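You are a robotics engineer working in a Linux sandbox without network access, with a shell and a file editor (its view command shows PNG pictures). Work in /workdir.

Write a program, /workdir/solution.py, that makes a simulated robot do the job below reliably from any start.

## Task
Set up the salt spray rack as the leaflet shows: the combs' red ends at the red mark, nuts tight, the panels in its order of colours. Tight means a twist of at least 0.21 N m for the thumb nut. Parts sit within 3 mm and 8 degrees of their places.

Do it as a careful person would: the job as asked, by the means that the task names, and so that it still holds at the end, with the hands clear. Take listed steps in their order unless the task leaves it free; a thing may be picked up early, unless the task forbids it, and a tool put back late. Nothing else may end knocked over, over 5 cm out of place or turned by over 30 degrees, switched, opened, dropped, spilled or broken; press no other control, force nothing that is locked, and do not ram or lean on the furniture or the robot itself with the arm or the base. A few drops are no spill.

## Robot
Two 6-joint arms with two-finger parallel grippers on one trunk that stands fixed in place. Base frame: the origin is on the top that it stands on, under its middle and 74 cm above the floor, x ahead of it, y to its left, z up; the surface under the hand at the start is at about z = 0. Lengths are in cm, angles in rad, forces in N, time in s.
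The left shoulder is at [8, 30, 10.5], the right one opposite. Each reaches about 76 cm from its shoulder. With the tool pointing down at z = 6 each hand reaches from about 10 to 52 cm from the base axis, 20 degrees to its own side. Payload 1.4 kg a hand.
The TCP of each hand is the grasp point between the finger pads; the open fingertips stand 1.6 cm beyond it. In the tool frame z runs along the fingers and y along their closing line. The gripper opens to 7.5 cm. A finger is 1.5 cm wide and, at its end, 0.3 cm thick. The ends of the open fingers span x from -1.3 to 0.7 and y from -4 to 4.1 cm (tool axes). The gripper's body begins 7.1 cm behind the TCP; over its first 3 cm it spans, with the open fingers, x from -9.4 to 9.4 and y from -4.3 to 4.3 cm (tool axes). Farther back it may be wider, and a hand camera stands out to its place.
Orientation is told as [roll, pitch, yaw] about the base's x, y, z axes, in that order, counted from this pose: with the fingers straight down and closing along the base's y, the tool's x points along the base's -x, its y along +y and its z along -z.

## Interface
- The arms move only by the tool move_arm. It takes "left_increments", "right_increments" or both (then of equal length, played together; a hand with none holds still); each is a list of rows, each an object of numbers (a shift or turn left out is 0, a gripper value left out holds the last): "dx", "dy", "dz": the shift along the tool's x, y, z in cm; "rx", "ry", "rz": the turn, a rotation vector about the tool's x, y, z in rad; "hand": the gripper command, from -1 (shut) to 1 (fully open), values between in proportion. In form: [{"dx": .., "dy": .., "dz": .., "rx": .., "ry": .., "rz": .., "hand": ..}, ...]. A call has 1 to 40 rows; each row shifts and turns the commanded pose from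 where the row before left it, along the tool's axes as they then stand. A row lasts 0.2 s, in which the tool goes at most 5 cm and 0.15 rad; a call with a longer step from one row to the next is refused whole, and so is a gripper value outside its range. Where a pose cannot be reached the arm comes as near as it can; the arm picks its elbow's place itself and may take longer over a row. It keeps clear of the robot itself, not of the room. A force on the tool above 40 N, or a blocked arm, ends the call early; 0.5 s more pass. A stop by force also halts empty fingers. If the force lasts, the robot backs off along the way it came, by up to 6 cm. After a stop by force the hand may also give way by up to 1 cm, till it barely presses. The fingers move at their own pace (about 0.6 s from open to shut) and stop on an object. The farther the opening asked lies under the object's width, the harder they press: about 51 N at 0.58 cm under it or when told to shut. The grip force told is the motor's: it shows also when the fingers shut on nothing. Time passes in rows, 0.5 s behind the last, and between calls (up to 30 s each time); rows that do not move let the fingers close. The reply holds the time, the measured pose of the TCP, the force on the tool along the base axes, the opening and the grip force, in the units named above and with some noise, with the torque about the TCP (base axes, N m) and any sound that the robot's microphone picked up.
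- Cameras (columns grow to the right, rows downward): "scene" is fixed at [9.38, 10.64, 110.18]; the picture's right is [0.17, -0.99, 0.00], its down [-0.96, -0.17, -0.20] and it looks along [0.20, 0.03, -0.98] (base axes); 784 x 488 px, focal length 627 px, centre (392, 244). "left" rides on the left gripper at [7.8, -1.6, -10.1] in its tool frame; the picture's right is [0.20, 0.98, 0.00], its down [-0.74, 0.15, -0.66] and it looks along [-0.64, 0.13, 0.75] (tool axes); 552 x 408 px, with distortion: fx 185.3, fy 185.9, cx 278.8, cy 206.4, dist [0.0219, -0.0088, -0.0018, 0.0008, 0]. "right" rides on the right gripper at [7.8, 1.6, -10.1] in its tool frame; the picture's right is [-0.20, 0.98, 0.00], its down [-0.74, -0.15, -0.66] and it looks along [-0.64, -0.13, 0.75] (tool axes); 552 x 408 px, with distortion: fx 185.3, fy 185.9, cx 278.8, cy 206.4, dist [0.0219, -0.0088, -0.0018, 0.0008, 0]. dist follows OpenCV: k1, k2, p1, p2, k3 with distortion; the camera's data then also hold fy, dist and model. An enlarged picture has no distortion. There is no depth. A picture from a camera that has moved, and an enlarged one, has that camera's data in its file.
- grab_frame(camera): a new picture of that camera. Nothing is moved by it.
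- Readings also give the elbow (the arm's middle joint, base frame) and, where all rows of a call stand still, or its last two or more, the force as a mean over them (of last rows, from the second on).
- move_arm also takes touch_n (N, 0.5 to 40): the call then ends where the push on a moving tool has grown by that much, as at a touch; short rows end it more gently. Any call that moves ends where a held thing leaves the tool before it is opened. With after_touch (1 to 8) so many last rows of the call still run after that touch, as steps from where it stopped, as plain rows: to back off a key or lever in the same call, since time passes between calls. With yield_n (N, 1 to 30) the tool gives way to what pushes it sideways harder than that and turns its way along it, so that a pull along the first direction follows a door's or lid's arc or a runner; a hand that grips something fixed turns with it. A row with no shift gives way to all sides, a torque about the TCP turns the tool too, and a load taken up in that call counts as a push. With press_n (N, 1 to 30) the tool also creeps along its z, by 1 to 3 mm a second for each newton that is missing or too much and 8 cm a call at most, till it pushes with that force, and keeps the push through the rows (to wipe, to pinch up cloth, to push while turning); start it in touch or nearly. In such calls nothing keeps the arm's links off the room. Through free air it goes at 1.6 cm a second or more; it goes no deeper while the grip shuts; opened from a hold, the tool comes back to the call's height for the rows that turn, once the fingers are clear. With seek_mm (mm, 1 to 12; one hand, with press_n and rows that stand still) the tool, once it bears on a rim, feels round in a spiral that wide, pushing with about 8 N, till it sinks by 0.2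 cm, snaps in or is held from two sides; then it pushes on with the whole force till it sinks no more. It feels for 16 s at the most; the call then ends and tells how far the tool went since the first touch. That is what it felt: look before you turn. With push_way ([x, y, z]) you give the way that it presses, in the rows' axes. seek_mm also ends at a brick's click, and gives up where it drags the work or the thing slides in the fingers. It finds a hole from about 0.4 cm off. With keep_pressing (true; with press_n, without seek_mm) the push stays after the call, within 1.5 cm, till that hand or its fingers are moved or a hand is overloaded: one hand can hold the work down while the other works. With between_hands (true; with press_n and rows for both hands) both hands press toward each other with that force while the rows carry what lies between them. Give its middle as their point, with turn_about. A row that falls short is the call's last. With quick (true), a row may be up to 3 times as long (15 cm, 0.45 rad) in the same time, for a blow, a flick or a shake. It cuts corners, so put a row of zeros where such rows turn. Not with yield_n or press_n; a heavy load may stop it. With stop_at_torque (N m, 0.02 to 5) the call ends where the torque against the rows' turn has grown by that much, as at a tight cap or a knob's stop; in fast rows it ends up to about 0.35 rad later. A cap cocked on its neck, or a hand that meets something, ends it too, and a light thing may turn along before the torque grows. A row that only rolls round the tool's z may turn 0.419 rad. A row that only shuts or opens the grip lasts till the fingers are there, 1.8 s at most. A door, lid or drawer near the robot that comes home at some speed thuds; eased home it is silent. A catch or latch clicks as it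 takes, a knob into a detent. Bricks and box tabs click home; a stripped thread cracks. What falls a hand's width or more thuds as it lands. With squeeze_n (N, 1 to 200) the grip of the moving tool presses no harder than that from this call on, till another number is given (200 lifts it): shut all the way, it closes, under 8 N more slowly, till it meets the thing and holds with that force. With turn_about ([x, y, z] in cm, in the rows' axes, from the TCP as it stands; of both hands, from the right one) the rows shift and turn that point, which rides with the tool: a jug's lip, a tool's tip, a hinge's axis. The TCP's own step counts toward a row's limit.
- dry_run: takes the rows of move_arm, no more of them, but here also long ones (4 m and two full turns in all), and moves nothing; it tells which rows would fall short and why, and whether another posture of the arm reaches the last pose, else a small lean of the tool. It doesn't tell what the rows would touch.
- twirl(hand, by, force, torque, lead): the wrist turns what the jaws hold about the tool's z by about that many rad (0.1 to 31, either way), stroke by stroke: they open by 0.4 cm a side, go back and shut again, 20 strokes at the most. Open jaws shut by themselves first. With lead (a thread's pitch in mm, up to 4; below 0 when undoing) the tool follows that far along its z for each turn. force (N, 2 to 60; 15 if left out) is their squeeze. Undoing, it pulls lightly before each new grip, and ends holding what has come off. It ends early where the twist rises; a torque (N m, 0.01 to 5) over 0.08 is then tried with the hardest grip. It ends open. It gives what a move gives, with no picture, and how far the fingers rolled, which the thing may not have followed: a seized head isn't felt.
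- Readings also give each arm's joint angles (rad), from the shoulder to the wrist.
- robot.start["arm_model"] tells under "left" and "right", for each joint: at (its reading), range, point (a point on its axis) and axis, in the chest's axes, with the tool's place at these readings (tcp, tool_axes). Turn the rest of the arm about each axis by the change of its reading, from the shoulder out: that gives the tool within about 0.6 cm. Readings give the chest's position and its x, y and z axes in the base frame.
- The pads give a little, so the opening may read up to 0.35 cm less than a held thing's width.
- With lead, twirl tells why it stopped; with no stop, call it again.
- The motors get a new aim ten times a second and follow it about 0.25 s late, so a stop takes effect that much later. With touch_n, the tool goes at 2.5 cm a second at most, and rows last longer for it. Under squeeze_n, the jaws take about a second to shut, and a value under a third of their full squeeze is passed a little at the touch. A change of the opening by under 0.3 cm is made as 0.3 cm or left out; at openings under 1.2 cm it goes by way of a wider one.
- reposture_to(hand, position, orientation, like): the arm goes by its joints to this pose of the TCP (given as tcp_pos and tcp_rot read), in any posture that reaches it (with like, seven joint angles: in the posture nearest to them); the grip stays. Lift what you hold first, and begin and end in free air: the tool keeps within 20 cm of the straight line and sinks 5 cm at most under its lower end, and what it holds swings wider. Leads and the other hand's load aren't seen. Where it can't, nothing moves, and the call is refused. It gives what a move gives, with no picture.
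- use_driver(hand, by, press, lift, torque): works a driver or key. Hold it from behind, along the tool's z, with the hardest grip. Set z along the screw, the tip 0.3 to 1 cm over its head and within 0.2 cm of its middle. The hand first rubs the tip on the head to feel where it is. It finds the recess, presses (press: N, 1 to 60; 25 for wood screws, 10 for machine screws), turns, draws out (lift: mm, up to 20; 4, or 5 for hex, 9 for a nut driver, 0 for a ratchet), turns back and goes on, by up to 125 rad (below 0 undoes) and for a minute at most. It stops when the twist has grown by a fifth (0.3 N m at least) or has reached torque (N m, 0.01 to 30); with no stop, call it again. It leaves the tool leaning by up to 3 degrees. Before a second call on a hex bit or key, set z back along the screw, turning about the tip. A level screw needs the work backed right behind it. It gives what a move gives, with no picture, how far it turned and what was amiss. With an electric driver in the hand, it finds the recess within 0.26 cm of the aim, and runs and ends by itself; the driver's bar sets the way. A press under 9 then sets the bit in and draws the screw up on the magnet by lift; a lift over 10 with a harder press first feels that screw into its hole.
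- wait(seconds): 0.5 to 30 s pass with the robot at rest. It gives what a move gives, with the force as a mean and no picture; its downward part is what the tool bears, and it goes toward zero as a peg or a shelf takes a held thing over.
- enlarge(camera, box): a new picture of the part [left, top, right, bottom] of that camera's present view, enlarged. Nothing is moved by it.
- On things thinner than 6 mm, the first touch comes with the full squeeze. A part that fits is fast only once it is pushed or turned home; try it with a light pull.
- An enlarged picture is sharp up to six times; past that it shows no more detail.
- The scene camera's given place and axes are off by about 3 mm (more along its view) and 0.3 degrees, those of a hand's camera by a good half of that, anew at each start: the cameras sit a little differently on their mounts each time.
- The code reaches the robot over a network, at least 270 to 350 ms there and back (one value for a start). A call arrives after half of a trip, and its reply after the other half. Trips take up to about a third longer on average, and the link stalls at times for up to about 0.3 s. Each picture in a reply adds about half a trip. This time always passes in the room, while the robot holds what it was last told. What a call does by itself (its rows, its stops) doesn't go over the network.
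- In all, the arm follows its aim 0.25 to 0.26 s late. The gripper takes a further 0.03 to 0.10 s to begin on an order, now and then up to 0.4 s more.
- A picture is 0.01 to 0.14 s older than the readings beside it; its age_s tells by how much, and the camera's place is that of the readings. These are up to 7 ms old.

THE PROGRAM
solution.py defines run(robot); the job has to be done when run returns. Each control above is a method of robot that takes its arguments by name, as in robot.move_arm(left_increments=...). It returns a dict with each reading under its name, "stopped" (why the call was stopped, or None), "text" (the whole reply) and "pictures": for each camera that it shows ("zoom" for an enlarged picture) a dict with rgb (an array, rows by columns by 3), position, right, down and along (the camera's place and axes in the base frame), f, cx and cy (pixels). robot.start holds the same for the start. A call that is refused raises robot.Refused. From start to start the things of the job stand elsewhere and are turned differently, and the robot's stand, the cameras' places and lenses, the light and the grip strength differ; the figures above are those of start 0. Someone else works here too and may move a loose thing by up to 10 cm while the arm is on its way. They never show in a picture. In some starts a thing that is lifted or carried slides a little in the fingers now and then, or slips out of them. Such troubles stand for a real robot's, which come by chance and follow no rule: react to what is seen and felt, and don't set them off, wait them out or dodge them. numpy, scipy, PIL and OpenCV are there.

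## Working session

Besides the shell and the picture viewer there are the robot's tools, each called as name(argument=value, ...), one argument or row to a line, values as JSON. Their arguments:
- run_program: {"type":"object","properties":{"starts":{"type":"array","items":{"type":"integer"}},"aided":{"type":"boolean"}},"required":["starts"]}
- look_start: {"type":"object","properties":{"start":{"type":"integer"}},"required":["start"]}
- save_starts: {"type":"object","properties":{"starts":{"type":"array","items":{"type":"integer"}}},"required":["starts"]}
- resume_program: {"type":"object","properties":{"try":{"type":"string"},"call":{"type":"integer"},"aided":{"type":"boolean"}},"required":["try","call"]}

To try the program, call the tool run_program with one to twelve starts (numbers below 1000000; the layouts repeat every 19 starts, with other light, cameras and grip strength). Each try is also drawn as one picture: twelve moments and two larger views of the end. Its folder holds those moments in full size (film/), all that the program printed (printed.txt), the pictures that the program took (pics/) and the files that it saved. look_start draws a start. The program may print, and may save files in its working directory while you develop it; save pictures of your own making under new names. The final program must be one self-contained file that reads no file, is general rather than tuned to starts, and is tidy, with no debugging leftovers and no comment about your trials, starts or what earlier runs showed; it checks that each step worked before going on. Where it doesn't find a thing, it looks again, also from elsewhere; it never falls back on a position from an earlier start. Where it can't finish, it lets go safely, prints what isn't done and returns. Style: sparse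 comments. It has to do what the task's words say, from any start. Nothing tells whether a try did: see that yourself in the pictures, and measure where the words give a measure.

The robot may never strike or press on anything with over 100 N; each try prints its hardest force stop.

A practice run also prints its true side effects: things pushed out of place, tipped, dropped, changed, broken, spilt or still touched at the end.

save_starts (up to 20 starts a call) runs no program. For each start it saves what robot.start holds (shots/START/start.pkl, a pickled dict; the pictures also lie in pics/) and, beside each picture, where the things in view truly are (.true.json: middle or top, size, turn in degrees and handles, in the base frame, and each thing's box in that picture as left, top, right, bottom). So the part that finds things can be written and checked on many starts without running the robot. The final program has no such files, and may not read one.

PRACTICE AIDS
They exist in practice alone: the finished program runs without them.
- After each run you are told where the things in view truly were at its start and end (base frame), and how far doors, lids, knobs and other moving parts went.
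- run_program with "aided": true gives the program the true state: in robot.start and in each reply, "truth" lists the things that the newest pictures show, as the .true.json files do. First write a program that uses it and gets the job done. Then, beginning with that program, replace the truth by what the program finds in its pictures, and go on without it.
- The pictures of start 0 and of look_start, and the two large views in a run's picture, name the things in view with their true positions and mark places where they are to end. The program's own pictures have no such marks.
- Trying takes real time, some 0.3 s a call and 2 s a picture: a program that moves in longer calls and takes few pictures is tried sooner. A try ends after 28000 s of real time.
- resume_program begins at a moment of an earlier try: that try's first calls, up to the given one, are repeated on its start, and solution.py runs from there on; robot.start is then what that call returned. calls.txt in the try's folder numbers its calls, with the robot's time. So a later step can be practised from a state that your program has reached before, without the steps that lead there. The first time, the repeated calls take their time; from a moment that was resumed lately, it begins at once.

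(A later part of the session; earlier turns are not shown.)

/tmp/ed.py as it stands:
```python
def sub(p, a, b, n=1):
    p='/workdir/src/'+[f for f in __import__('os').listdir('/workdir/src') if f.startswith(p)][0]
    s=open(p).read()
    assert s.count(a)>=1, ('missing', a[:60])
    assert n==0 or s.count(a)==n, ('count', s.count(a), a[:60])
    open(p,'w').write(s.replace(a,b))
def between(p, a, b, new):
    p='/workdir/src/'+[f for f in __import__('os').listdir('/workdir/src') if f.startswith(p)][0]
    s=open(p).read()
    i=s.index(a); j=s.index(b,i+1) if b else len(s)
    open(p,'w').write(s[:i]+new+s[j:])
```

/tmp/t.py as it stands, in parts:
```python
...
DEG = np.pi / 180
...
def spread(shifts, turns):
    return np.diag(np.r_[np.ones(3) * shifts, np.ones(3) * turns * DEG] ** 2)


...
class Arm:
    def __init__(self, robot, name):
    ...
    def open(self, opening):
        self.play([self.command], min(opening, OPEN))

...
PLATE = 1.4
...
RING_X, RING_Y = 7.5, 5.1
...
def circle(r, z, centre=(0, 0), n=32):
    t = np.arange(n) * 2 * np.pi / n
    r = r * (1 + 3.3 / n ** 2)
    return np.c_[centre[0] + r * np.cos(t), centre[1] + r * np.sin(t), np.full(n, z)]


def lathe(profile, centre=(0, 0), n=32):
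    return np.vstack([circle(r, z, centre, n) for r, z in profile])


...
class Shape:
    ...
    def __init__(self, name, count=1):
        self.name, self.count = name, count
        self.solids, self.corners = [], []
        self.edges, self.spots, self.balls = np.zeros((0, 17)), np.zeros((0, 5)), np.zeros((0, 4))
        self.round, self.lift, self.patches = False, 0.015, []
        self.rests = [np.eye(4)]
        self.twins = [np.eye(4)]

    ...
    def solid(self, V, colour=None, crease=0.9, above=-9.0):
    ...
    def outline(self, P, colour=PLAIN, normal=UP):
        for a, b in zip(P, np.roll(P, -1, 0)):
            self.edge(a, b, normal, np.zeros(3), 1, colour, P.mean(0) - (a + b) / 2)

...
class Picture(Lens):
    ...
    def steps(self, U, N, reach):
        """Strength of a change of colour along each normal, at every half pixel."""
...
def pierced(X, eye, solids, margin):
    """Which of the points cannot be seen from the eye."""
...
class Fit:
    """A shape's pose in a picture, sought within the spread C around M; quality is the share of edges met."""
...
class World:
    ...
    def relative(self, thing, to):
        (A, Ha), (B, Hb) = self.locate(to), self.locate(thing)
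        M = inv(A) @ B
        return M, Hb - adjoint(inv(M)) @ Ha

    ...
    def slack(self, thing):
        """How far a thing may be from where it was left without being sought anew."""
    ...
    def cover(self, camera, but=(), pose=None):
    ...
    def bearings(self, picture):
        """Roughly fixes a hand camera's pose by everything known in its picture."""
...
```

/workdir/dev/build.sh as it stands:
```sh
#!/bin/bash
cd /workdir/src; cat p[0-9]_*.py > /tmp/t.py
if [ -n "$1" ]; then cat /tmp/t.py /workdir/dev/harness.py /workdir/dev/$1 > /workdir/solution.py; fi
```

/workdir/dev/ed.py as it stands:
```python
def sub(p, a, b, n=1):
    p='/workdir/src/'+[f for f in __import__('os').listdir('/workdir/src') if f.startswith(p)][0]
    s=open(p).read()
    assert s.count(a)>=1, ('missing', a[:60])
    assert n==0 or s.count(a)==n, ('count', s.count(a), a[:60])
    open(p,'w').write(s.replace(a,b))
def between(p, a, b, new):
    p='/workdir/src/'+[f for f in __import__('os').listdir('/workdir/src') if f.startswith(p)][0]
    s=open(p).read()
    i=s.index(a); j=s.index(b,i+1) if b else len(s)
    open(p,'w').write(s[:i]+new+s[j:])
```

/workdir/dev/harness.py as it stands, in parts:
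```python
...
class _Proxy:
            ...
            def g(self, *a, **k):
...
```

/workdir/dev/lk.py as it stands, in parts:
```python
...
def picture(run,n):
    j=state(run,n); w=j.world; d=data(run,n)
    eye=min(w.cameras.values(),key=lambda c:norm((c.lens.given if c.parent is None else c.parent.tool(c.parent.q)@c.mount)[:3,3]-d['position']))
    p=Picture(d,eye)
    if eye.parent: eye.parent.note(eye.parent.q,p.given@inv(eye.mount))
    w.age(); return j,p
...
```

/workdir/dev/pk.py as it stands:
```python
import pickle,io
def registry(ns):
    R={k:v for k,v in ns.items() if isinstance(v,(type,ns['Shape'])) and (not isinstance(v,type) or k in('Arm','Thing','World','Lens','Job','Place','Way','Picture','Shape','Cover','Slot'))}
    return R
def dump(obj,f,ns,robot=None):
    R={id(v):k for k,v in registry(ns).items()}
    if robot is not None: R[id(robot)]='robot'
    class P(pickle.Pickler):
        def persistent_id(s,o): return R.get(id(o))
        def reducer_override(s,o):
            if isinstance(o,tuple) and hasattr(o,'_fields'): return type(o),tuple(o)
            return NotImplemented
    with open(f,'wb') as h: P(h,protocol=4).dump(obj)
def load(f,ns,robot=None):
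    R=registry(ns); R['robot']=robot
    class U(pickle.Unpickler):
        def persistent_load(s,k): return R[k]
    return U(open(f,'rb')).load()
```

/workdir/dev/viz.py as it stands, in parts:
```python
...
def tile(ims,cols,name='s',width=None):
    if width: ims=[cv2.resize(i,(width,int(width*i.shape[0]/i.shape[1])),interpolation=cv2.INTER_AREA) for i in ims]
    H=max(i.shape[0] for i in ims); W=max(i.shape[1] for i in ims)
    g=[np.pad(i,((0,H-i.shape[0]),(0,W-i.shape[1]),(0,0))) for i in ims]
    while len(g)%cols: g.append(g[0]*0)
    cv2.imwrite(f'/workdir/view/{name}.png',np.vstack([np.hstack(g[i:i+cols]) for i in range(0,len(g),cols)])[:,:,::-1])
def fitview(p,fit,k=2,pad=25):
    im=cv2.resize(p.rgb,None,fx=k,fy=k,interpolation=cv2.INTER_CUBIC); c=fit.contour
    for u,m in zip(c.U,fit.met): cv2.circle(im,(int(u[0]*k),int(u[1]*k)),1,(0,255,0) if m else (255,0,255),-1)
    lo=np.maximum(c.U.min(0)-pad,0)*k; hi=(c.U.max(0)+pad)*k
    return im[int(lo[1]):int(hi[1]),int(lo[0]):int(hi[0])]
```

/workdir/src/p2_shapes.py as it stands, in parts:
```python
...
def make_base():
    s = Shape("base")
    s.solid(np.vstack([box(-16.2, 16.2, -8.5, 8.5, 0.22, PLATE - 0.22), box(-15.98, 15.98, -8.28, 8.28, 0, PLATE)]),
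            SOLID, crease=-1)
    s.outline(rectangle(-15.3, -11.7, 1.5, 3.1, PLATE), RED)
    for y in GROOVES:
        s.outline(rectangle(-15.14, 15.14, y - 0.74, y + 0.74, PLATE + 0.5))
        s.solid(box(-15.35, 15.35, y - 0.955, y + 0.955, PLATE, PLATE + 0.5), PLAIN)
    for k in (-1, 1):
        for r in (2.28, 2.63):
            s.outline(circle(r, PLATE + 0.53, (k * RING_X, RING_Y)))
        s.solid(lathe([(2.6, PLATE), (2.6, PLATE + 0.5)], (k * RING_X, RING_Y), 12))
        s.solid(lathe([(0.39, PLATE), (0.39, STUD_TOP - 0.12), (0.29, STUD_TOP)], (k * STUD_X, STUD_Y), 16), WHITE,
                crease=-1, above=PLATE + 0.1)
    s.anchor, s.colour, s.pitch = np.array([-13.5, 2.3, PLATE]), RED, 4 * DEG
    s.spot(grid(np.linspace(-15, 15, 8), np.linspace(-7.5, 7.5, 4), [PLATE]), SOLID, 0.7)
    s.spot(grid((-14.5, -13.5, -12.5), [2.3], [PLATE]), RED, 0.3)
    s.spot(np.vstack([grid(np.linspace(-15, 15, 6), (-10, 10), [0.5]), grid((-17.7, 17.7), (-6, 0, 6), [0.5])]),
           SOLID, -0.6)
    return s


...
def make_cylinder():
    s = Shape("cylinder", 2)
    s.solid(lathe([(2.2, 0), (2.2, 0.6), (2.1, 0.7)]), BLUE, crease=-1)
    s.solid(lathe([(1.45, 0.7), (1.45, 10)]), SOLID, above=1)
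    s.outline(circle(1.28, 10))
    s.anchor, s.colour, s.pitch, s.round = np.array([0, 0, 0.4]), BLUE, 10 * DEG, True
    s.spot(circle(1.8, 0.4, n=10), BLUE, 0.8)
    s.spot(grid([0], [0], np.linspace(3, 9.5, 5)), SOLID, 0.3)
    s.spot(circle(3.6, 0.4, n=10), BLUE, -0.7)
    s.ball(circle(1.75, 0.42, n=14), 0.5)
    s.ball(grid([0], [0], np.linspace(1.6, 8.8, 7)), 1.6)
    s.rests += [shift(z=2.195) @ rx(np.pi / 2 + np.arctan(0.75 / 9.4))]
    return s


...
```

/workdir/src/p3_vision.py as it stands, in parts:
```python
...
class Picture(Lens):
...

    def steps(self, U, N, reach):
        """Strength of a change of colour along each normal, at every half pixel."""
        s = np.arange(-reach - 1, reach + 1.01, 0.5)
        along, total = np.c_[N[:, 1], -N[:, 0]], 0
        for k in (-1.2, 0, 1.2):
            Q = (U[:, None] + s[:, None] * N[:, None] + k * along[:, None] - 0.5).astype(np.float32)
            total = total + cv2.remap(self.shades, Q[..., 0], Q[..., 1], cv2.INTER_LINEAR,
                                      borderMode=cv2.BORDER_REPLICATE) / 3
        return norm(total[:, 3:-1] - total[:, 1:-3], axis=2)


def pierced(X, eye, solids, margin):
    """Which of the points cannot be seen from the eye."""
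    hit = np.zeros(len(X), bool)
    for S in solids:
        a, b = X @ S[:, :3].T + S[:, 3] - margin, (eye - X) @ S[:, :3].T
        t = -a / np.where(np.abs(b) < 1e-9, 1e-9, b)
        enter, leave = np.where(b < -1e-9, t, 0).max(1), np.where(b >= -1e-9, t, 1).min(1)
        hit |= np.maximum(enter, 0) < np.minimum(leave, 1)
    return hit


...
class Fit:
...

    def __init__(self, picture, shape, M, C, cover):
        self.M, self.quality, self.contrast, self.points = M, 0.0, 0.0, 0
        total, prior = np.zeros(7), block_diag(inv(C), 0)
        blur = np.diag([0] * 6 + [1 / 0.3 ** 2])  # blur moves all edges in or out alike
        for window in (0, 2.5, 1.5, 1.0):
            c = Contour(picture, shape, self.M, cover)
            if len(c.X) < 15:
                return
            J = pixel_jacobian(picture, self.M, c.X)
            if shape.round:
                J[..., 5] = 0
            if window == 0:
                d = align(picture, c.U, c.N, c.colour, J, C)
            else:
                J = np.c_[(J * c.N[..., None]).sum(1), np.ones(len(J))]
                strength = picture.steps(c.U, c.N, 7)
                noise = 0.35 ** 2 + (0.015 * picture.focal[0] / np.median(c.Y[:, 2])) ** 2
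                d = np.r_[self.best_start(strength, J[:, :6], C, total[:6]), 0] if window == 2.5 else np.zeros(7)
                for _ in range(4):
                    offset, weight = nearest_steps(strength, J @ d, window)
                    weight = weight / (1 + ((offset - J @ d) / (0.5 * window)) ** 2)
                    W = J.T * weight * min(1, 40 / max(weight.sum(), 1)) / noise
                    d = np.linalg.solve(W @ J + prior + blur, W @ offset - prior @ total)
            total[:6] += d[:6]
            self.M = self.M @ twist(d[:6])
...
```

```bash
cd /workdir; ls start0/pics; python - <<'E'
import json,glob
f=sorted(glob.glob('/workdir/shots/0/pics/*scene*.true.json')+glob.glob('/workdir/shots/0/*scene*.true.json'))
print(f)
d=json.load(open(f[0]))
print(type(d), d.keys() if isinstance(d,dict) else len(d))
for t in (d if isinstance(d,list) else d.get('things',[]))[:8]: print(t)
E
cd runs; for r in 027_start4 027_start9 027_start13 027_start16; do echo $r; grep -E -B1 " leave left .* panel| leave right .* panel" $r/log.txt | grep watch | cut -c1-100; done
```

```text
000_left.json
000_left.png
000_right.json
000_right.png
000_scene.json
000_scene.png
['/workdir/shots/0/pics/000_scene.true.json']
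<class 'dict'> dict_keys(['time_s', 'things'])
{'name': 'rack base', 'centre': [27.7, 18.2, 2.5], 'size': [32.4, 17.0, 4.9], 'yaw': -94.0, 'tilt': 0, 'foot_top_z': [0.0, 4.9], 'box': [292, 197, 473, 331]}
{'name': 'slotted comb', 'centre': [46.6, 37.8, 1.6], 'size': [30.0, 1.2, 3.2], 'yaw': -103.0, 'tilt': 0, 'foot_top_z': [0.0, 3.2], 'box': [212, 113, 363, 179]}
{'name': 'clamp bar', 'centre': [34.9, -20.7, 0.5], 'size': [2.0, 7.2, 1.0], 'yaw': 171.0, 'tilt': 0, 'foot_top_z': [0.0, 1.0], 'box': [575, 247, 619, 271]}
{'name': 'slotted comb', 'centre': [43.9, -2.0, 1.6], 'size': [30.0, 1.2, 3.2], 'yaw': -90.0, 'tilt': 0, 'foot_top_z': [0.0, 3.2], 'box': [416, 176, 582, 212]}
{'name': 'clamp bar', 'centre': [6.5, -9.2, 0.5], 'size': [2.0, 7.2, 1.0], 'yaw': 108.0, 'tilt': 0, 'foot_top_z': [0.0, 1.0], 'box': [501, 389, 521, 434]}
{'name': 'silver test panel', 'centre': [21.2, 47.1, 5.6], 'size': [0.2, 7.0, 10.0], 'yaw': -61.0, 'tilt': 2, 'foot_top_z': [0.6, 10.6], 'box': [182, 241, 211, 290]}
{'name': 'red test panel', 'centre': [15.3, 57.6, 5.6], 'size': [0.2, 7.0, 10.0], 'yaw': -61.0, 'tilt': 2, 'foot_top_z': [0.6, 10.6], 'box': [111, 266, 145, 314]}
{'name': 'gold test panel', 'centre': [25.1, 40.2, 5.6], 'size': [0.2, 7.0, 10.0], 'yaw': -61.0, 'tilt': 2, 'foot_top_z': [0.6, 10.6]}
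027_start4
 120   195s      = watch True [ 0.04 -0.05 -0.02] [ 0.09 -0.2  -0.4 ] sd [0.03 0.05 0.07] [0.32 0.14
 151   246s      = watch True [ 0.01 -0.12  0.02] [ 0.14 -0.02 -0.14] sd [0.03 0.05 0.08] [0.27 0.14
 188   306s      = watch True [0.05 0.2  0.05] [-0.43  0.2  -0.38] sd [0.03 0.09 0.23] [0.48 0.17 0.
 219   359s      = watch True [-0.02  0.24  0.05] [ 1.19 -0.34 -0.37] sd [0.03 0.05 0.08] [0.28 0.14
 253   414s      = watch True [-0.04  0.18  0.  ] [ 0.39 -0.5   0.09] sd [0.03 0.05 0.09] [0.29 0.14
 284   467s      = watch True [ 0.03 -0.04  0.08] [ 0.76 -0.28 -0.64] sd [0.03 0.07 0.09] [0.37 0.15
 317   519s      = watch False [-0.03 -0.13 -0.06] [-0.17  0.24 -0.47] sd [0.05 0.16 0.1 ] [0.98 0.3
027_start9
 110   185s      = watch True [-0.02 -0.13  0.05] [ 0.21 -0.27 -0.73] sd [0.03 0.05 0.08] [0.38 0.14
 145   243s      = watch True [ 0.02 -0.09  0.  ] [ 0.1  -0.32 -0.33] sd [0.03 0.06 0.09] [0.34 0.14
 174   285s      = watch True [-0.02 -0.14 -0.11] [ 0.1   0.06 -0.03] sd [0.03 0.05 0.08] [0.23 0.14
 207   341s      = watch True [-0.04 -0.07  0.05] [ 0.29 -0.01 -0.28] sd [0.03 0.05 0.08] [0.29 0.14
 235   382s      = watch True [-0.01 -0.12 -0.04] [ 0.06 -0.23 -0.29] sd [0.03 0.05 0.09] [0.24 0.15
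 269   437s      = watch True [ 0.   -0.19  0.01] [-0.14 -0.25 -0.11] sd [0.03 0.05 0.09] [0.23 0.14
027_start13
 130   204s      = watch True [-0.01  0.06  0.03] [-0.06  0.53 -0.51] sd [0.03 0.06 0.08] [0.3  0.14
027_start16
 160   269s      = watch True [-0.02 -0.1  -0.06] [-0.04  0.16 -0.11] sd [0.03 0.06 0.11] [0.33 0.15
 190   316s      = watch True [ 0.02 -0.08 -0.13] [ 0.24  0.08 -0.03] sd [0.03 0.05 0.1 ] [0.28 0.14
 215   358s      = watch True [ 0.01 -0.22 -0.05] [-0.32  0.02  0.  ] sd [0.03 0.05 0.1 ] [0.29 0.14
 277   452s      = watch True [ 0.02 -0.2  -0.03] [0.   0.26 0.07] sd [0.03 0.08 0.11] [0.37 0.15 0.
```

View /workdir/runs/027_start4/film.png

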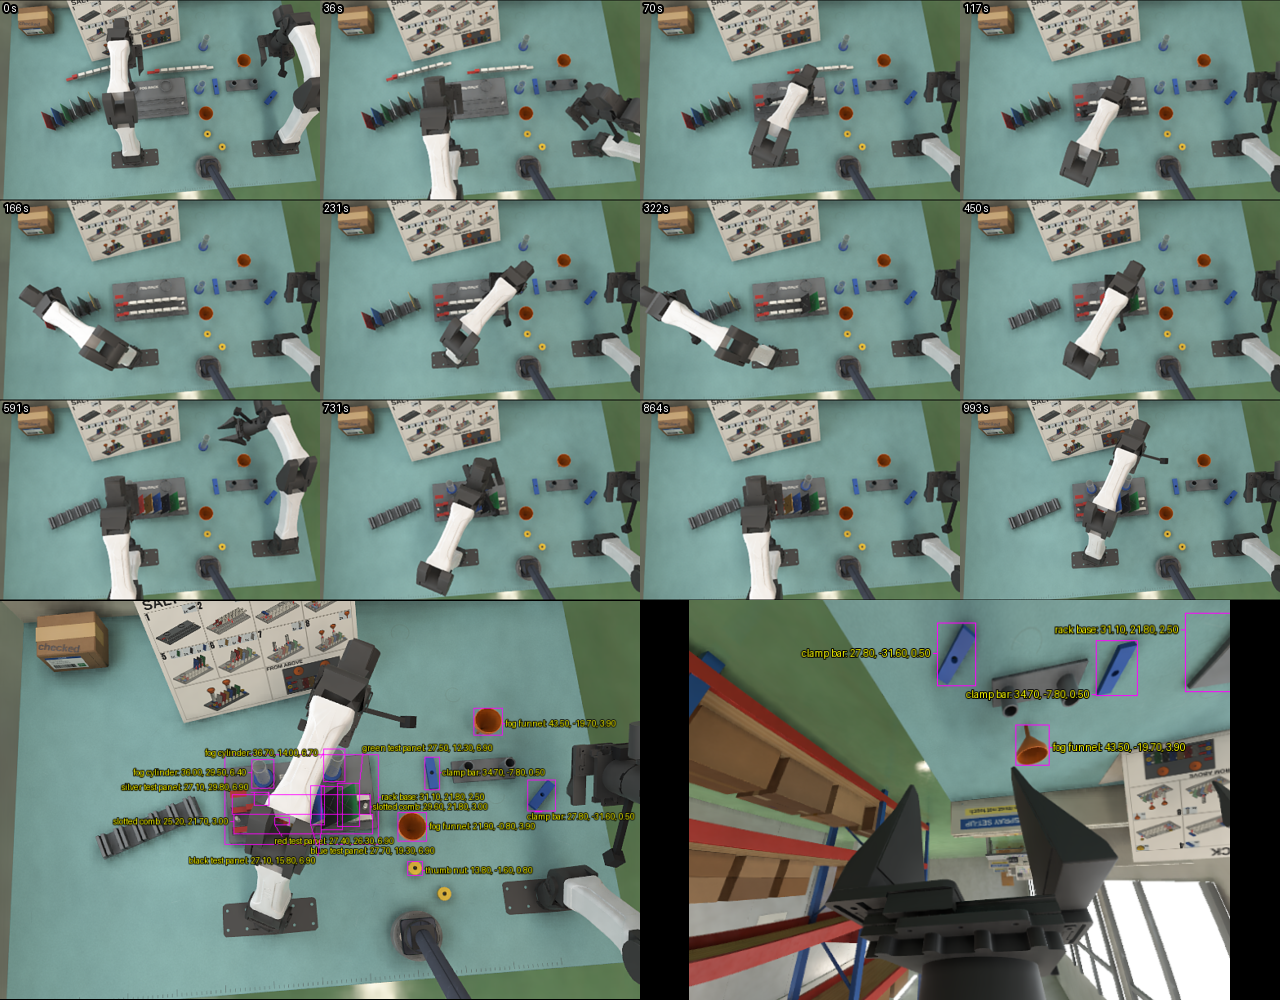

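```bash
cd /workdir/runs; grep -E -A200 "deliver\* \[cylinder" 027_start4/log.txt | grep -vE "park|glide|travel" | cut -c1-170 | head -70
```

```text
 321   525s  deliver* [cylinder5 cylinder6] place(base [-7.5  5.1  1.4])
 321   525s   plan cylinder5 [0.49 way(0.1 left f18 t4 o4.9) [place(base [-7.5  5.1  1.4]) [0. 0. 0.]]]
 321   525s   plan cylinder6 [3.51 way(1.6 left f7 t0 o4.9) [place(base [-7.5  5.1  1.4]) [0. 0. 0.]]]
 321   525s   pick* cylinder5 way(0.1 left f18 t4 o4.9)
 321   525s    grasp cylinder5 way(0.1 left f18 t4 o4.9)
 322   528s     open 4.90 -> 4.85
 324   534s     look left  {leaflet0:True base1:True funnel3:True funnel4:True cylinder5:True cylinder6:True comb8:True nut9:True bar12:True stand13:True red panel14:True
 325   534s     look left zoom {cylinder5:True}
 327   539s     look left zoom {cylinder5:True}
 329   543s     settle 0.44
 330   545s     shut 25 -> 2.77
 331   547s    check_hold left
 332   547s   plan cylinder5 [0.37 way(0.0 left f18 t0 o0.0) [place(base [-7.5  5.1  1.4]) [0. 0. 0.]]]
 332   547s   insert* cylinder5 place(base [-7.5  5.1  1.4]) [0. 0. 0.]
 332   547s    bring left cylinder5 place(base [-7.5  5.1  1.4]) [0. 0. 0.]
 334   554s     look left  {leaflet0:True base1:True funnel3:True cylinder5:True nut9:True nut10:True bar11:True bar12:True stand13:True red panel14:True blue panel15:Tru
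 335   554s     look left zoom {base1:True blue panel15:True cylinder5:True}
 335   554s      = watch True [0.31 0.11 4.48] [ 0.49 -0.41  0.  ] sd [0.03 0.03 0.05] [0.15 0.13 0.98]
 336   558s    enter left cylinder5 place(base [-7.5  5.1  1.4]) .
 337   558s     look left zoom {base1:True blue panel15:True gold panel19:True cylinder5:True}
 337   558s      = watch True [-0.06 -0.03  1.06] [ 0.11  0.35 -0.  ] sd [0.03 0.03 0.05] [0.18 0.13 0.98]
 342   566s     settle 0.30
 343   568s      touch -0.47 [ 0.15 -0.02  0.03] [-0.82 -1.   -0.  ] aim [0. 0. 0.]
 343   568s    push_home left cylinder5 place(base [-7.5  5.1  1.4]) .
 345   569s     look left zoom {base1:True red panel14:True blue panel15:True gold panel19:True cylinder5:True}
 345   569s      = watch True [-0.02 -0.02 -0.16] [0.01 0.18 0.  ] sd [0.05 0.05 0.06] [0.34 0.27 1.03]
 345   569s    leave left cylinder5 place(base [-7.5  5.1  1.4])
 346   571s     let_go left cylinder5
 347   572s      open 4.87 -> 4.88
 349   574s     look left zoom {base1:True cylinder5:False red panel14:True blue panel15:True silver panel17:True gold panel19:True}
 349   574s      = watch False [-0.02  0.08 -0.09] [0.21 0.11 0.  ] sd [0.08 0.09 0.09] [1.54 1.52 1.82]
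 350   574s     look left  {leaflet0:True base1:True funnel3:True cylinder5:True nut9:True nut10:True bar12:True stand13:True red panel14:True blue panel15:True green pan
 350   574s  deliver* [cylinder6] place(base [7.5 5.1 1.4])
 350   574s   plan cylinder6 [1.83 way(0.9 right f18 t18 o4.9) [place(base [7.5 5.1 1.4]) [0. 0. 0.]]]
 350   574s   pick* cylinder6 way(0.9 right f18 t18 o4.9)
 351   584s    grasp cylinder6 way(0.9 right f18 t18 o4.9)
 352   585s     open 4.90 -> 4.85
 354   591s     look right  {leaflet0:True base1:True funnel3:True cylinder6:True comb7:True comb8:True nut9:True nut10:True bar11:True bar12:True stand13:True blue panel
 355   591s     look right zoom {cylinder6:True}
 357   596s     look right zoom {cylinder6:True}
 358   599s     settle 0.67
 359   601s     shut 25 -> 2.82
 360   603s    check_hold right
 361   603s   plan cylinder6 [0.78 way(0.0 right f18 t0 o0.0) [place(base [7.5 5.1 1.4]) [0. 0. 0.]]]
 361   603s   insert* cylinder6 place(base [7.5 5.1 1.4]) [0. 0. 0.]
 361   603s    bring right cylinder6 place(base [7.5 5.1 1.4]) [0. 0. 0.]
 363   607s     look right  {leaflet0:True base1:True funnel3:True cylinder5:True cylinder6:True comb7:True comb8:True nut9:True nut10:True red panel14:True blue panel15:
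 364   607s     look right zoom {base1:True comb7:True black panel18:True cylinder6:True}
 364   607s      = watch True [-0.4  -0.02  4.01] [-0.25 -0.28  0.  ] sd [0.03 0.03 0.05] [0.14 0.12 1.  ]
 365   612s    enter right cylinder6 place(base [7.5 5.1 1.4]) .
 366   612s     look right zoom {base1:True comb7:True green panel16:True black panel18:True cylinder6:True}
 366   612s      = watch True [-0.09 -0.59  0.47] [-1.8 -0.4  0. ] sd [0.03 0.03 0.05] [0.16 0.14 1.  ]
 374   624s     settle 3.68
 375   624s     look right zoom {base1:True comb7:True green panel16:True black panel18:True cylinder6:True}
 375   624s      = watch True [ 0.02 -0.05  0.46] [-0.17 -0.21 -0.  ] sd [0.03 0.03 0.04] [0.15 0.14 0.99]
 383   637s     settle 1.32
 384   637s     look right zoom {base1:True comb7:True green panel16:True black panel18:True cylinder6:True}
 384   637s      = watch True [-0.07 -0.04  0.87] [-0.   0.5  0. ] sd [0.03 0.03 0.04] [0.14 0.14 0.99]
 387   642s     settle 0.54
 388   644s      touch -0.22 [-0.08 -0.07  0.31] [-0.37  0.35 -0.  ] aim [0. 0. 0.]
 388   644s    push_home right cylinder6 place(base [7.5 5.1 1.4]) .
 390   645s     look right zoom {base1:True comb7:True green panel16:True black panel18:True cylinder6:True}
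 390   645s      = watch True [-0.47 -0.13  0.42] [-0.16  1.74 -0.  ] sd [0.04 0.03 0.05] [0.21 0.21 1.04]
 392   648s     look right zoom {base1:True comb7:True green panel16:True black panel18:True cylinder6:True}
 392   648s      = watch True [-0.59 -0.2   0.4 ] [-0.34  2.24  0.  ] sd [0.04 0.04 0.05] [0.2  0.22 1.08]
 392   648s    draw_out right cylinder6 place(base [7.5 5.1 1.4]) 0.50
 393   650s    enter right cylinder6 place(base [7.5 5.1 1.4]) .
 394   650s     look right zoom {base1:True comb7:True green panel16:True black panel18:True cylinder6:True}
 394   650s      = watch True [-0.49 -0.32  0.67] [-0.79  2.05 -0.  ] sd [0.03 0.03 0.05] [0.17 0.16 1.08]
 400   660s     settle 0.86
```

View /workdir/start0/pics/000_scene.png

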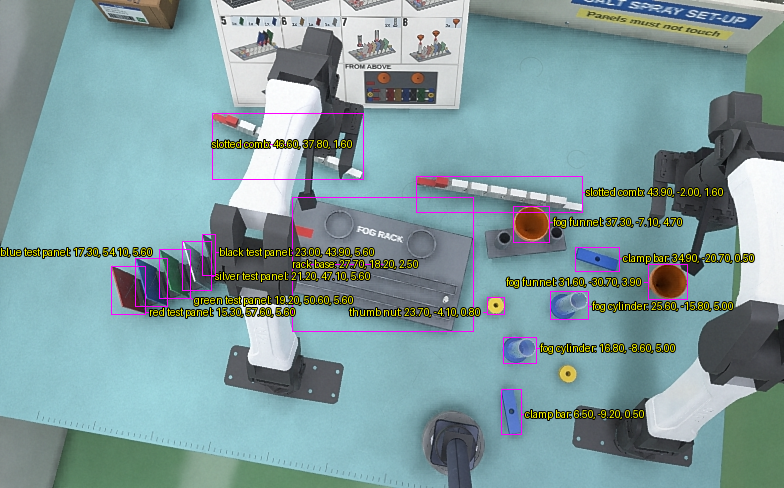

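```bash
cd /workdir/runs; awk '$1>=400 && $1<=470' 027_start4/log.txt | grep -vE "park|glide|travel| look " | cut -c1-150 | head -50; grep -E "^ *(43|44|45|46)[0-9] .* look " 027_start4/log.txt | tail -8 | cut -c1-200
```

```text
 400   660s     settle 0.86
 401   660s      = watch True [-0.1  -0.19  0.83] [ 0.22 -0.18  0.  ] sd [0.03 0.03 0.04] [0.16 0.15 1.08]
 404   665s     settle 1.00
 405   665s      = watch True [0.16 0.06 0.84] [ 0.21 -0.18  0.  ] sd [0.03 0.03 0.04] [0.16 0.14 1.08]
 411   675s     settle 0.87
 412   675s      = watch True [-0.02  0.01  0.88] [ 0.47  0.16 -0.  ] sd [0.03 0.03 0.04] [0.15 0.13 1.07]
 412   675s     settle 0.79
 413   677s      touch -0.22 [-0.12 -0.08  0.31] [-0.34  0.33  0.  ] aim [0. 0. 0.]
 413   677s    push_home right cylinder6 place(base [7.5 5.1 1.4]) .
 415   679s      = watch True [-0.13 -0.14  0.08] [ 0.33  0.2  -0.  ] sd [0.04 0.04 0.05] [0.2  0.22 1.11]
 415   679s    leave right cylinder6 place(base [7.5 5.1 1.4])
 416   681s     let_go right cylinder6
 417   682s      open 4.91 -> 4.91
 419   684s      = watch False [-0.17 -0.02  0.26] [ 0.45  0.37 -0.  ] sd [0.08 0.08 0.08] [1.51 1.52 1.87]
 420   684s    leave TROUBLE the cylinder is not seen in its place
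 420   684s   insert TROUBLE the cylinder is not seen in its place
 420   684s   recover
 420   684s   look_at [36. -4.  1.] 12
 421   688s    open 7.50 -> 7.50
 424   695s   look_at [36. 16.  1.] 12
 426   703s    open 7.50 -> 7.47
 429   706s   look_at [36. 12.  1.] 12
 430   709s    open 7.50 -> 7.47
 433   713s   look_at [36.  8.  1.] 12
 434   716s    open 7.50 -> 7.47
 437   720s   look_at [36. 20.  1.] 12
 438   723s    open 7.50 -> 7.47
 441   728s   look_at [32. 16.  1.] 12
 442   732s    open 7.50 -> 7.47
 445   737s   look_at [32. 16.  1.] 12
 446   740s    open 7.50 -> 7.47
 449   746s   look_at [  8. -36.   1.] 12
 451   754s    open 7.50 -> 7.50
 454   759s   look_at [28. 20.  1.] 12
 456   766s    open 7.50 -> 7.47
 459   770s   look_at [36. 16.  1.] 12
 460   773s    open 7.50 -> 7.47
 463   776s   recover
 463   776s   look_at [24. 36.  1.] 12
 464   779s    open 7.50 -> 7.47
 467   782s   look_at [32. 16.  1.] 12
 469   788s    open 7.50 -> 7.50
 453   759s    look right  {}
 454   759s    look right zoom {}
 458   770s    look left  {leaflet0:True base1:True block2:True cylinder5:True comb7:True comb8:True bar12:True red panel14:True blue panel15:True green panel16:True silver panel17:True black panel18:
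 459   770s    look left zoom {leaflet0:True base1:True block2:True cylinder5:True comb7:True comb8:True red panel14:True blue panel15:True green panel16:True silver panel17:True black panel18:True go
 462   776s    look left  {leaflet0:True base1:True cylinder5:True comb7:True bar12:True red panel14:True blue panel15:True silver panel17:True gold panel19:True}
 463   776s    look left zoom {leaflet0:True base1:True cylinder5:True comb7:True bar12:True red panel14:True blue panel15:True silver panel17:True gold panel19:True}
 466   782s    look left  {leaflet0:True base1:True block2:True funnel4:True comb7:True comb8:True stand13:True red panel14:True blue panel15:True green panel16:True silver panel17:True black panel18:
 467   782s    look left zoom {leaflet0:True base1:True block2:True comb7:True comb8:True red panel14:True blue panel15:True green panel16:True silver panel17:True black panel18:True gold panel19:True
```

```bash
cd /workdir/dev; export OMP_NUM_THREADS=1 OPENBLAS_NUM_THREADS=1; python lk.py 027_start4 345 349r 412 415 419r 420r
```

```text
(no output)
```

View /workdir/view/s.png

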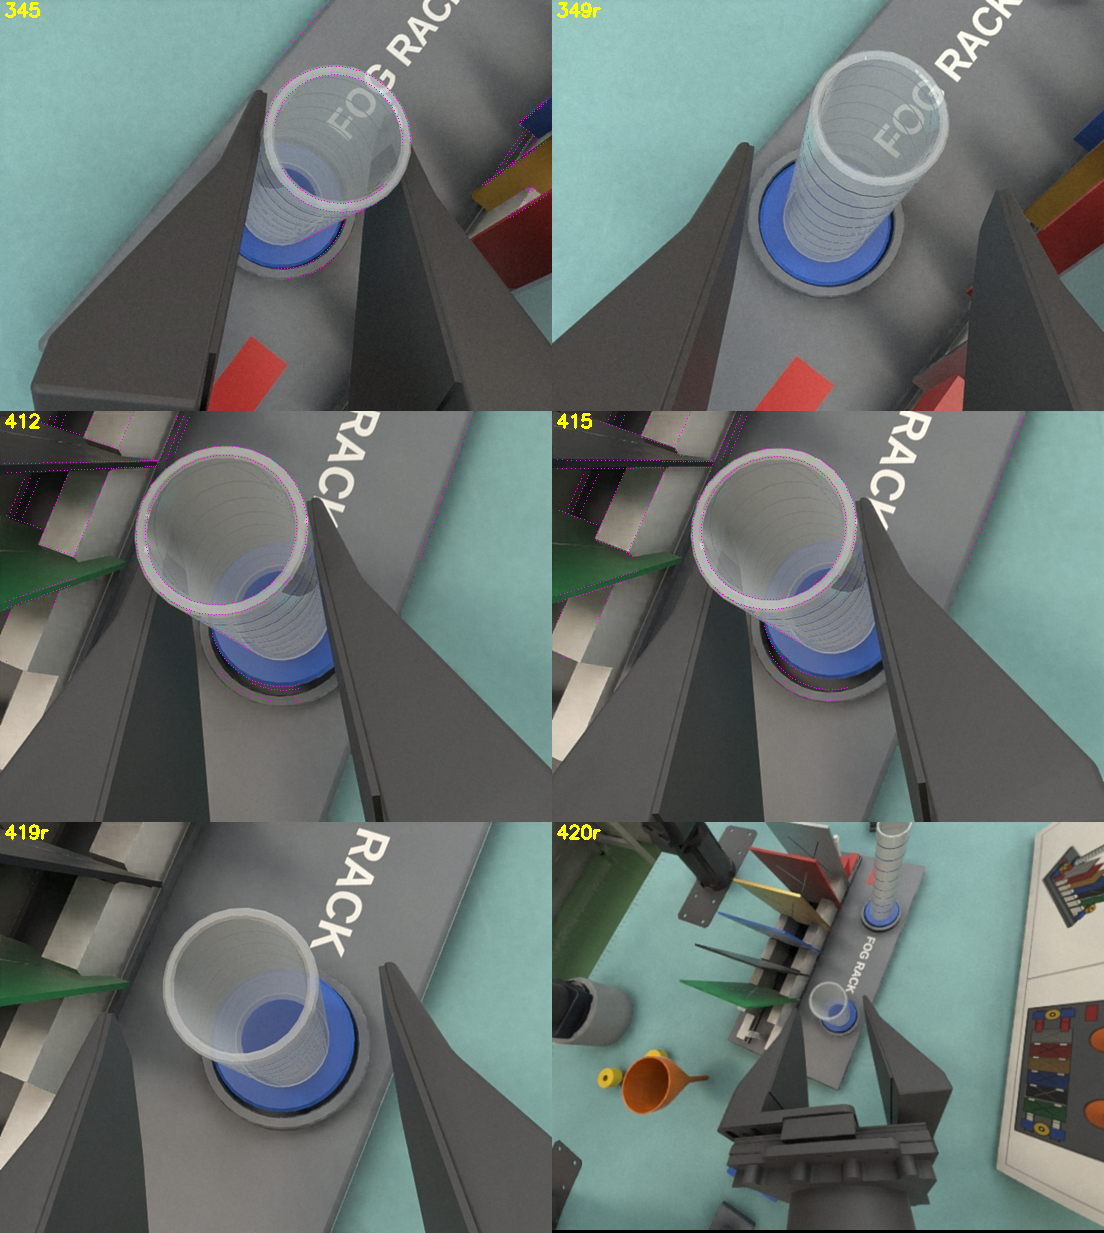

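```bash
cd /workdir/dev; export OMP_NUM_THREADS=1 OPENBLAS_NUM_THREADS=1; cat gn3.py; sed -n 1,80p gn.py
```

```text
from gn import *
import lk
def gather(runs,shape,most=14,minscale=22):
    V=[]
    for run in runs:
        for f in glob.glob(f'../runs/{run}/st/look*.pkl'):
            n=int(f.split('look')[-1][:-4]); j=lk.state(run,n)
            for t in j.world.all(shape):
                for a in j.world.arms:
                    if t.known and norm(t.pose[:3,3]-a.camera.pose[:3,3])<24: V.append((run,n,j.world.things.index(t),t.parent.__class__.__name__))
    out=[]; count={}
    for k in np.random.default_rng(0).permutation(len(V)):
        run,n,i,kind=V[k]
        if count.get((run,i,kind),0)>=3: continue
        j,p=lk.picture(run,n); t=j.world.things[i]; M=inv(p.eye.pose)@t.pose
        if p.focal[0]/max(M[2,3],1)<minscale or M[2,3]<5: continue
        cover=j.world.cover(p.eye,[t]); f=Fit(p,shape,M,spread(0.2,1.5),cover)
        if f.points>60 and f.quality>0.6: out.append((run,p,f.M,cover)); count[run,i,kind]=count.get((run,i,kind),0)+1
        if len(out)>=most: break
    return out
def show(V,Ms,S,k=6,size=270):
    ims=[]
    for (n,p,_,c),M in list(zip(V,Ms))[:k]:
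        C=Contour(p,S,M,c); lo,hi=C.U.min(0)-12,C.U.max(0)+12; z=size/(hi-lo).max(); A=np.array([[z,0,-lo[0]*z+.5*z-.5],[0,z,-lo[1]*z+.5*z-.5]])
        im=cv2.warpAffine(p.rgb,A,(size,size),flags=cv2.INTER_CUBIC)
        for x in (C.U[::2]-lo)*z: im[int(x[1]),int(x[0])]=(255,0,255)
        ims.append(im)
    tile(ims,4)
def mkbar(b,r):
    s=Shape('bar'); s.solid(np.vstack([box(-1,1,-3.6+b,3.6-b,-.5+b,.5-b),box(-1+b,1-b,-3.6,3.6,-.5+b,.5-b),box(-1+b,1-b,-3.6+b,3.6-b,-.5,.5)]),BLUE,crease=-1)
    for k in(-1,1): s.outline(circle(r,.5*k,n=16),normal=k*UP)
    return s
def mknut(h,R,r,hole,top):
    s=Shape('nut'); s.round=True
    s.solid(lathe([(R,h),(R,top)]),YELLOW); s.solid(lathe([(r,0),(r,h)]),YELLOW); s.outline(circle(hole,top,n=16)); return s
if __name__=='__main__':
    runs=['016_start4','016_start13']
    V=gather(runs,BAR); P,Ms=gn(V,mkbar,dict(b=.05,r=.5),['b','r'],windows=(3,3,2,1.5,1.2)); show(V,Ms,mkbar(**P),4); a=cv2.imread('../view/s.png')
    V=gather(runs,NUT); P,Ms=gn(V,mknut,dict(h=.6,R=1.4,r=.9,hole=.42,top=1.6),['h','r','hole'],windows=(3,3,2,1.5,1.2)); show(V,Ms,mknut(**P),4); b=cv2.imread('../view/s.png')
    tile([a[...,::-1],b[...,::-1]],1)
from mos import *
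def gn(views,make,P,free,windows=(5,4,3,2,1.5,1.2,1.0,1.0),prior=0.3):
    P=dict(P); Ms=[v[2] for v in views]; n=len(free)
    for it,win in enumerate(windows):
        S=make(**P); Sp=[make(**{**P,k:P[k]+1e-3}) for k in free]
        D=[]
        for s in Sp:
            d=np.abs(S.edges[:,None,:6]-s.edges[None,:,:6]).sum(2); d2=np.abs(S.edges[:,None,:6]-s.edges[None,:,[3,4,5,0,1,2]]).sum(2)
            d=d+np.abs(S.edges[:,None,6:9]+S.edges[:,None,9:12]-s.edges[None,:,6:9]-s.edges[None,:,9:12]).sum(2)*0.01
            E=np.where((d.min(1)<=d2.min(1)+.005)[:,None],s.edges[d.argmin(1),:6],s.edges[d2.argmin(1)][:,[3,4,5,0,1,2]])
            dd=(E-S.edges[:,:6])*1e3; dd[np.abs(dd).max(1)>20]=0; D.append(dd)
        D=np.array(D); N=n+7*len(views); A=np.eye(N)*1e-3; b=np.zeros(N); A[:n,:n]+=np.eye(n)/prior**2; q=[]
        for v,(name,p,_,cover) in enumerate(views):
            cs=[Contour(p,S,Ms[v],cover) for _ in range(2)]; X,U,Nn,ed=(np.concatenate([getattr(c,k) for c in cs]) for k in('X','U','N','edge'))
            ok=p.rgb[U[:,1].astype(int),U[:,0].astype(int)].max(1)>0; X,U,Nn,ed=X[ok],U[ok],Nn[ok],ed[ok]
            J=(pixel_jacobian(p,Ms[v],X)*Nn[...,None]).sum(1); a=S.edges[ed,:3]; t=norm(X-a,axis=1)/norm(S.edges[ed,3:6]-a,axis=1)
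            dX=D[:,ed,:3]*(1-t[:,None])+D[:,ed,3:]*t[:,None]; Jp=(dX*J[None,:,:3]).sum(2).T
            off,wt=nearest_steps(p.steps(U,Nn,12),np.zeros(len(U)),win); wt=wt/(1+(off/(0.6*win))**2)
            idx=np.r_[np.arange(n),n+7*v+np.arange(7)]; JJ=np.c_[Jp,J,np.ones(len(J))]
            A[np.ix_(idx,idx)]+=JJ.T*wt@JJ*0.1; b[idx]+=JJ.T@(wt*off)*0.1; A[idx[-1],idx[-1]]+=1e4; q.append(((np.abs(off)<1)&(wt>0.1)).mean())
        d=np.linalg.solve(A,b); sd=np.sqrt(np.diag(inv(A)))
        if it>0:
            for k,x in zip(free,d): P[k]+=x
        for v in range(len(views)): Ms[v]=Ms[v]@twist(d[n+7*v:n+7*v+6])
    print(np.round(q,2)); print(' '.join(f'{k}={P[k]:.3f}({s:.3f})' for k,s in zip(free,sd))); return P,Ms
def mk(h,b,gi,go,rz_,li,lo,y1,y2,rx_,ry_,ri,ro,rh,sx,sy,sr,st,mx0,mx1,my0,my1):
    s=Shape('base')
    s.solid(np.vstack([box(-16.2,16.2,-8.5,8.5,b,h-b),box(-16.2+b,16.2-b,-8.5+b,8.5-b,0,h)]),SOLID,crease=-1)
    s.outline(rectangle(mx0,mx1,my0,my1,h),RED)
    for y in(y1,y2):
        s.outline(rectangle(-li,li,y-gi,y+gi,rz_)); s.outline(rectangle(-lo,lo,y-go,y+go,rz_))
        s.solid(box(-lo,lo,y-go,y+go,h,rz_-.01))
        for a,c,nn in (((-lo,y-go),(lo,y-go),(0,-1,0)),((-lo,y+go),(lo,y+go),(0,1,0))): s.edge((*a,h+.01),(*c,h+.01),nn,np.zeros(3),1,PLAIN,UP)
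    for k in(-1,1):
        for r in(ri,ro): s.outline(circle(r,rh,(k*rx_,ry_)))
        s.solid(lathe([(sr,h),(sr,st-.12),(sr-.1,st)],(k*sx,sy),16),WHITE,crease=-1,above=h+.1)
    return s
if __name__=='__main__':
    V=[v for v in mosaics() if v[0]=='base']
    for i,(n,p,M,c) in enumerate(V): V[i]=(n,p,Fit(p,BASE,M,spread(0.2,0.4),c).M,c)
    P=dict(h=1.2,b=.15,gi=.72,go=.92,rz_=1.65,li=15.15,lo=15.35,y1=-1.5,y2=-5.9,rx_=7.5,ry_=5.1,ri=2.3,ro=2.62,rh=1.7,sx=13.8,sy=-3.7,sr=.39,st=4.9,mx0=-15.3,mx1=-11.7,my0=1.5,my1=3.1)
    P1,Ms=gn(V,mk,P,list(P))
    P2,Ms2=gn([(n,p,M@shift(z=-.1),c) for n,p,M,c in V],mk,{**P,'h':1.4,'rz_':1.85,'rh':1.9},list(P))
    pickle.dump((P1,Ms,P2,Ms2),open('/tmp/gn.pkl','wb'))
```

```bash
cd /workdir/dev; export OMP_NUM_THREADS=1 OPENBLAS_NUM_THREADS=1; cat > fv.py <<'E'
from lk import *
# usage: fv.py run:look:thing ...
ims=[]
for a in sys.argv[1:]:
    run,n,k=a.split(':'); j,p=picture(run,int(n)); w=j.world; t=w.things[int(k)]
    w.bearings(p)
    M,H=w.relative(t,p.eye); C=2*H@w.P@H.T+spread(0.03,0.1)+w.slack(t)
    f=Fit(p,t.shape,M,C,w.cover(p.eye,[t])); print(a,f.points,round(f.quality,2),round(f.contrast,2),f.shifted[:3],f.shifted[3:]/DEG)
    im=fitview(p,f,2); s=520/max(im.shape[:2]); ims.append(cv2.resize(im,None,fx=s,fy=s,interpolation=cv2.INTER_AREA))
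tile(ims,3 if len(ims)>4 else 2)
E
python fv.py 027_start4:349:5 027_start4:412:6 027_start4:415:6 027_start4:419:6
```

```text
027_start4:349:5 326 0.79 0.03 [ 0.16  0.05 -0.07] [ 0.24 -0.05  0.1 ]
027_start4:412:6 368 0.52 0.22 [-0.02 -0.01 -0.02] [-0.39  0.86  0.06]
027_start4:415:6 358 0.66 0.14 [ 0.02 -0.    0.  ] [-0.   -0.14  0.  ]
027_start4:419:6 415 0.23 0.15 [ 0.34 -0.08  0.16] [-0.17  1.82 -0.22]
```

View /workdir/view/s.png

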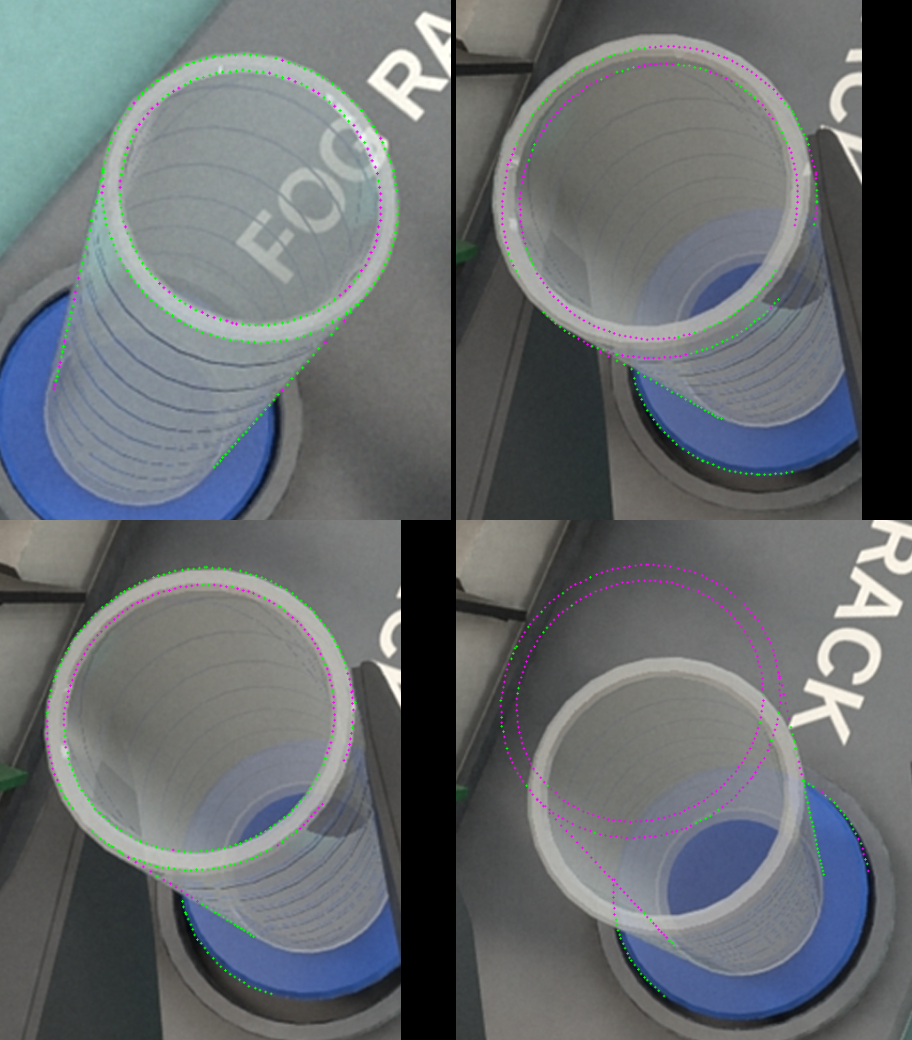

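```bash
cd /workdir/dev; export OMP_NUM_THREADS=1 OPENBLAS_NUM_THREADS=1; python - <<'E'
from ed import *
sub('p2','s.solid(lathe([(2.6, PLATE), (2.6, PLATE + 0.5)], (k * RING_X, RING_Y), 12))','s.solid(lathe([(2.6, PLATE), (2.6, PLATE + 0.25)], (k * RING_X, RING_Y), 12))')
sub('p2','''    s.outline(circle(1.28, 10))
''','''    s.outline(circle(1.28, 10))
    s.outline(circle(1.45, 0.71))
''')
between('p3','    def steps(','def pierced(','''    def steps(self, U, N, reach, coarse=1):
        """Strength of a change of colour along each normal, at every half (coarse) pixel."""
        shades = cv2.GaussianBlur(self.shades, (0, 0), 0.5 * coarse) if coarse > 1 else self.shades
        s = np.arange(-reach - 1, reach + 1.01, 0.5) * coarse
        along, total = np.c_[N[:, 1], -N[:, 0]], 0
        for k in (-1.2, 0, 1.2):
            Q = (U[:, None] + s[:, None] * N[:, None] + k * along[:, None] - 0.5).astype(np.float32)
            total = total + cv2.remap(shades, Q[..., 0], Q[..., 1], cv2.INTER_LINEAR, borderMode=cv2.BORDER_REPLICATE) / 3
        return norm(total[:, 3:-1] - total[:, 1:-3], axis=2)


''')
sub('p3','def __init__(self, picture, shape, M, C, cover):\n        self.M, self.quality','def __init__(self, picture, shape, M, C, cover, coarse=0):\n        self.M, self.quality')
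sub('p3','for window in (0, 2.5, 1.5, 1.0):','for window, scale in [(0, 1)] + [(2.5, coarse)] * (coarse > 0) + [(2.5, 1), (1.5, 1), (1.0, 1)]:')
sub('p3','J = np.c_[(J * c.N[..., None]).sum(1), np.ones(len(J))]\n                strength = picture.steps(c.U, c.N, 7)','J = np.c_[(J * c.N[..., None]).sum(1) / scale, np.ones(len(J))]\n                strength = picture.steps(c.U, c.N, 7, scale)')
sub('p3','(0.015 * picture.focal[0] / np.median(c.Y[:, 2])) ** 2','(0.015 * picture.focal[0] / scale / np.median(c.Y[:, 2])) ** 2')
E
./build.sh; cat > fv.py <<'E'
from lk import *
ims=[]
for a in sys.argv[1:]:
    run,n,k=a.split(':'); j,p=picture(run,int(n)); w=j.world; t=w.things[int(k)]
    if not t.known: continue
    w.bearings(p)
    M,H=w.relative(t,p.eye); C=2*H@w.P@H.T+spread(0.03,0.1); cover=w.cover(p.eye,[t])
    fs=[Fit(p,t.shape,M,C+s*w.slack(t),cover,c) for s,c in ((0,0),(1,0),(1,3),(1,6),(9,6))]
    f=max(fs,key=lambda f:f.quality)
    print(a,f.points,[round(g.quality,2) for g in fs],round(f.contrast,2),f.shifted[:3],f.shifted[3:]/DEG)
    im=fitview(p,f,2); s=400/max(im.shape[:2]); ims.append(cv2.resize(im,None,fx=s,fy=s,interpolation=cv2.INTER_AREA))
tile(ims,3 if len(ims)>4 else 2)
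E
python fv.py 027_start4:349:5 027_start4:412:6 027_start4:415:6 027_start4:419:6 027_start4:337:5 027_start4:366:6
```

```text
027_start4:349:5 413 [np.float64(0.8), np.float64(0.8), np.float64(0.36), np.float64(0.81), np.float64(0.8)] 0.06 [ 0.17  0.05 -0.07] [ 0.22 -0.12  0.1 ]
027_start4:412:6 404 [np.float64(0.64), np.float64(0.66), np.float64(0.66), np.float64(0.65), np.float64(0.67)] 0.21 [-0.   -0.    0.01] [-0.05  0.01  0.01]
027_start4:415:6 376 [np.float64(0.68), np.float64(0.46), np.float64(0.68), np.float64(0.68), np.float64(0.67)] 0.15 [0.02 0.   0.  ] [ 0.   -0.14 -0.  ]
027_start4:419:6 419 [np.float64(0.29), np.float64(0.28), np.float64(0.32), np.float64(0.35), np.float64(0.76)] 0.05 [ 0.2  -0.13 -0.29] [-0.7   7.51 -0.01]
027_start4:337:5 303 [np.float64(0.81), np.float64(0.28), np.float64(0.34), np.float64(0.83), np.float64(0.83)] 0.22 [-0.01 -0.   -0.04] [-0.12  0.05  0.04]
027_start4:366:6 388 [np.float64(0.65), np.float64(0.48), np.float64(0.65), np.float64(0.65), np.float64(0.66)] 0.21 [ 0.01  0.02 -0.02] [ 0.05 -0.14  0.04]
```

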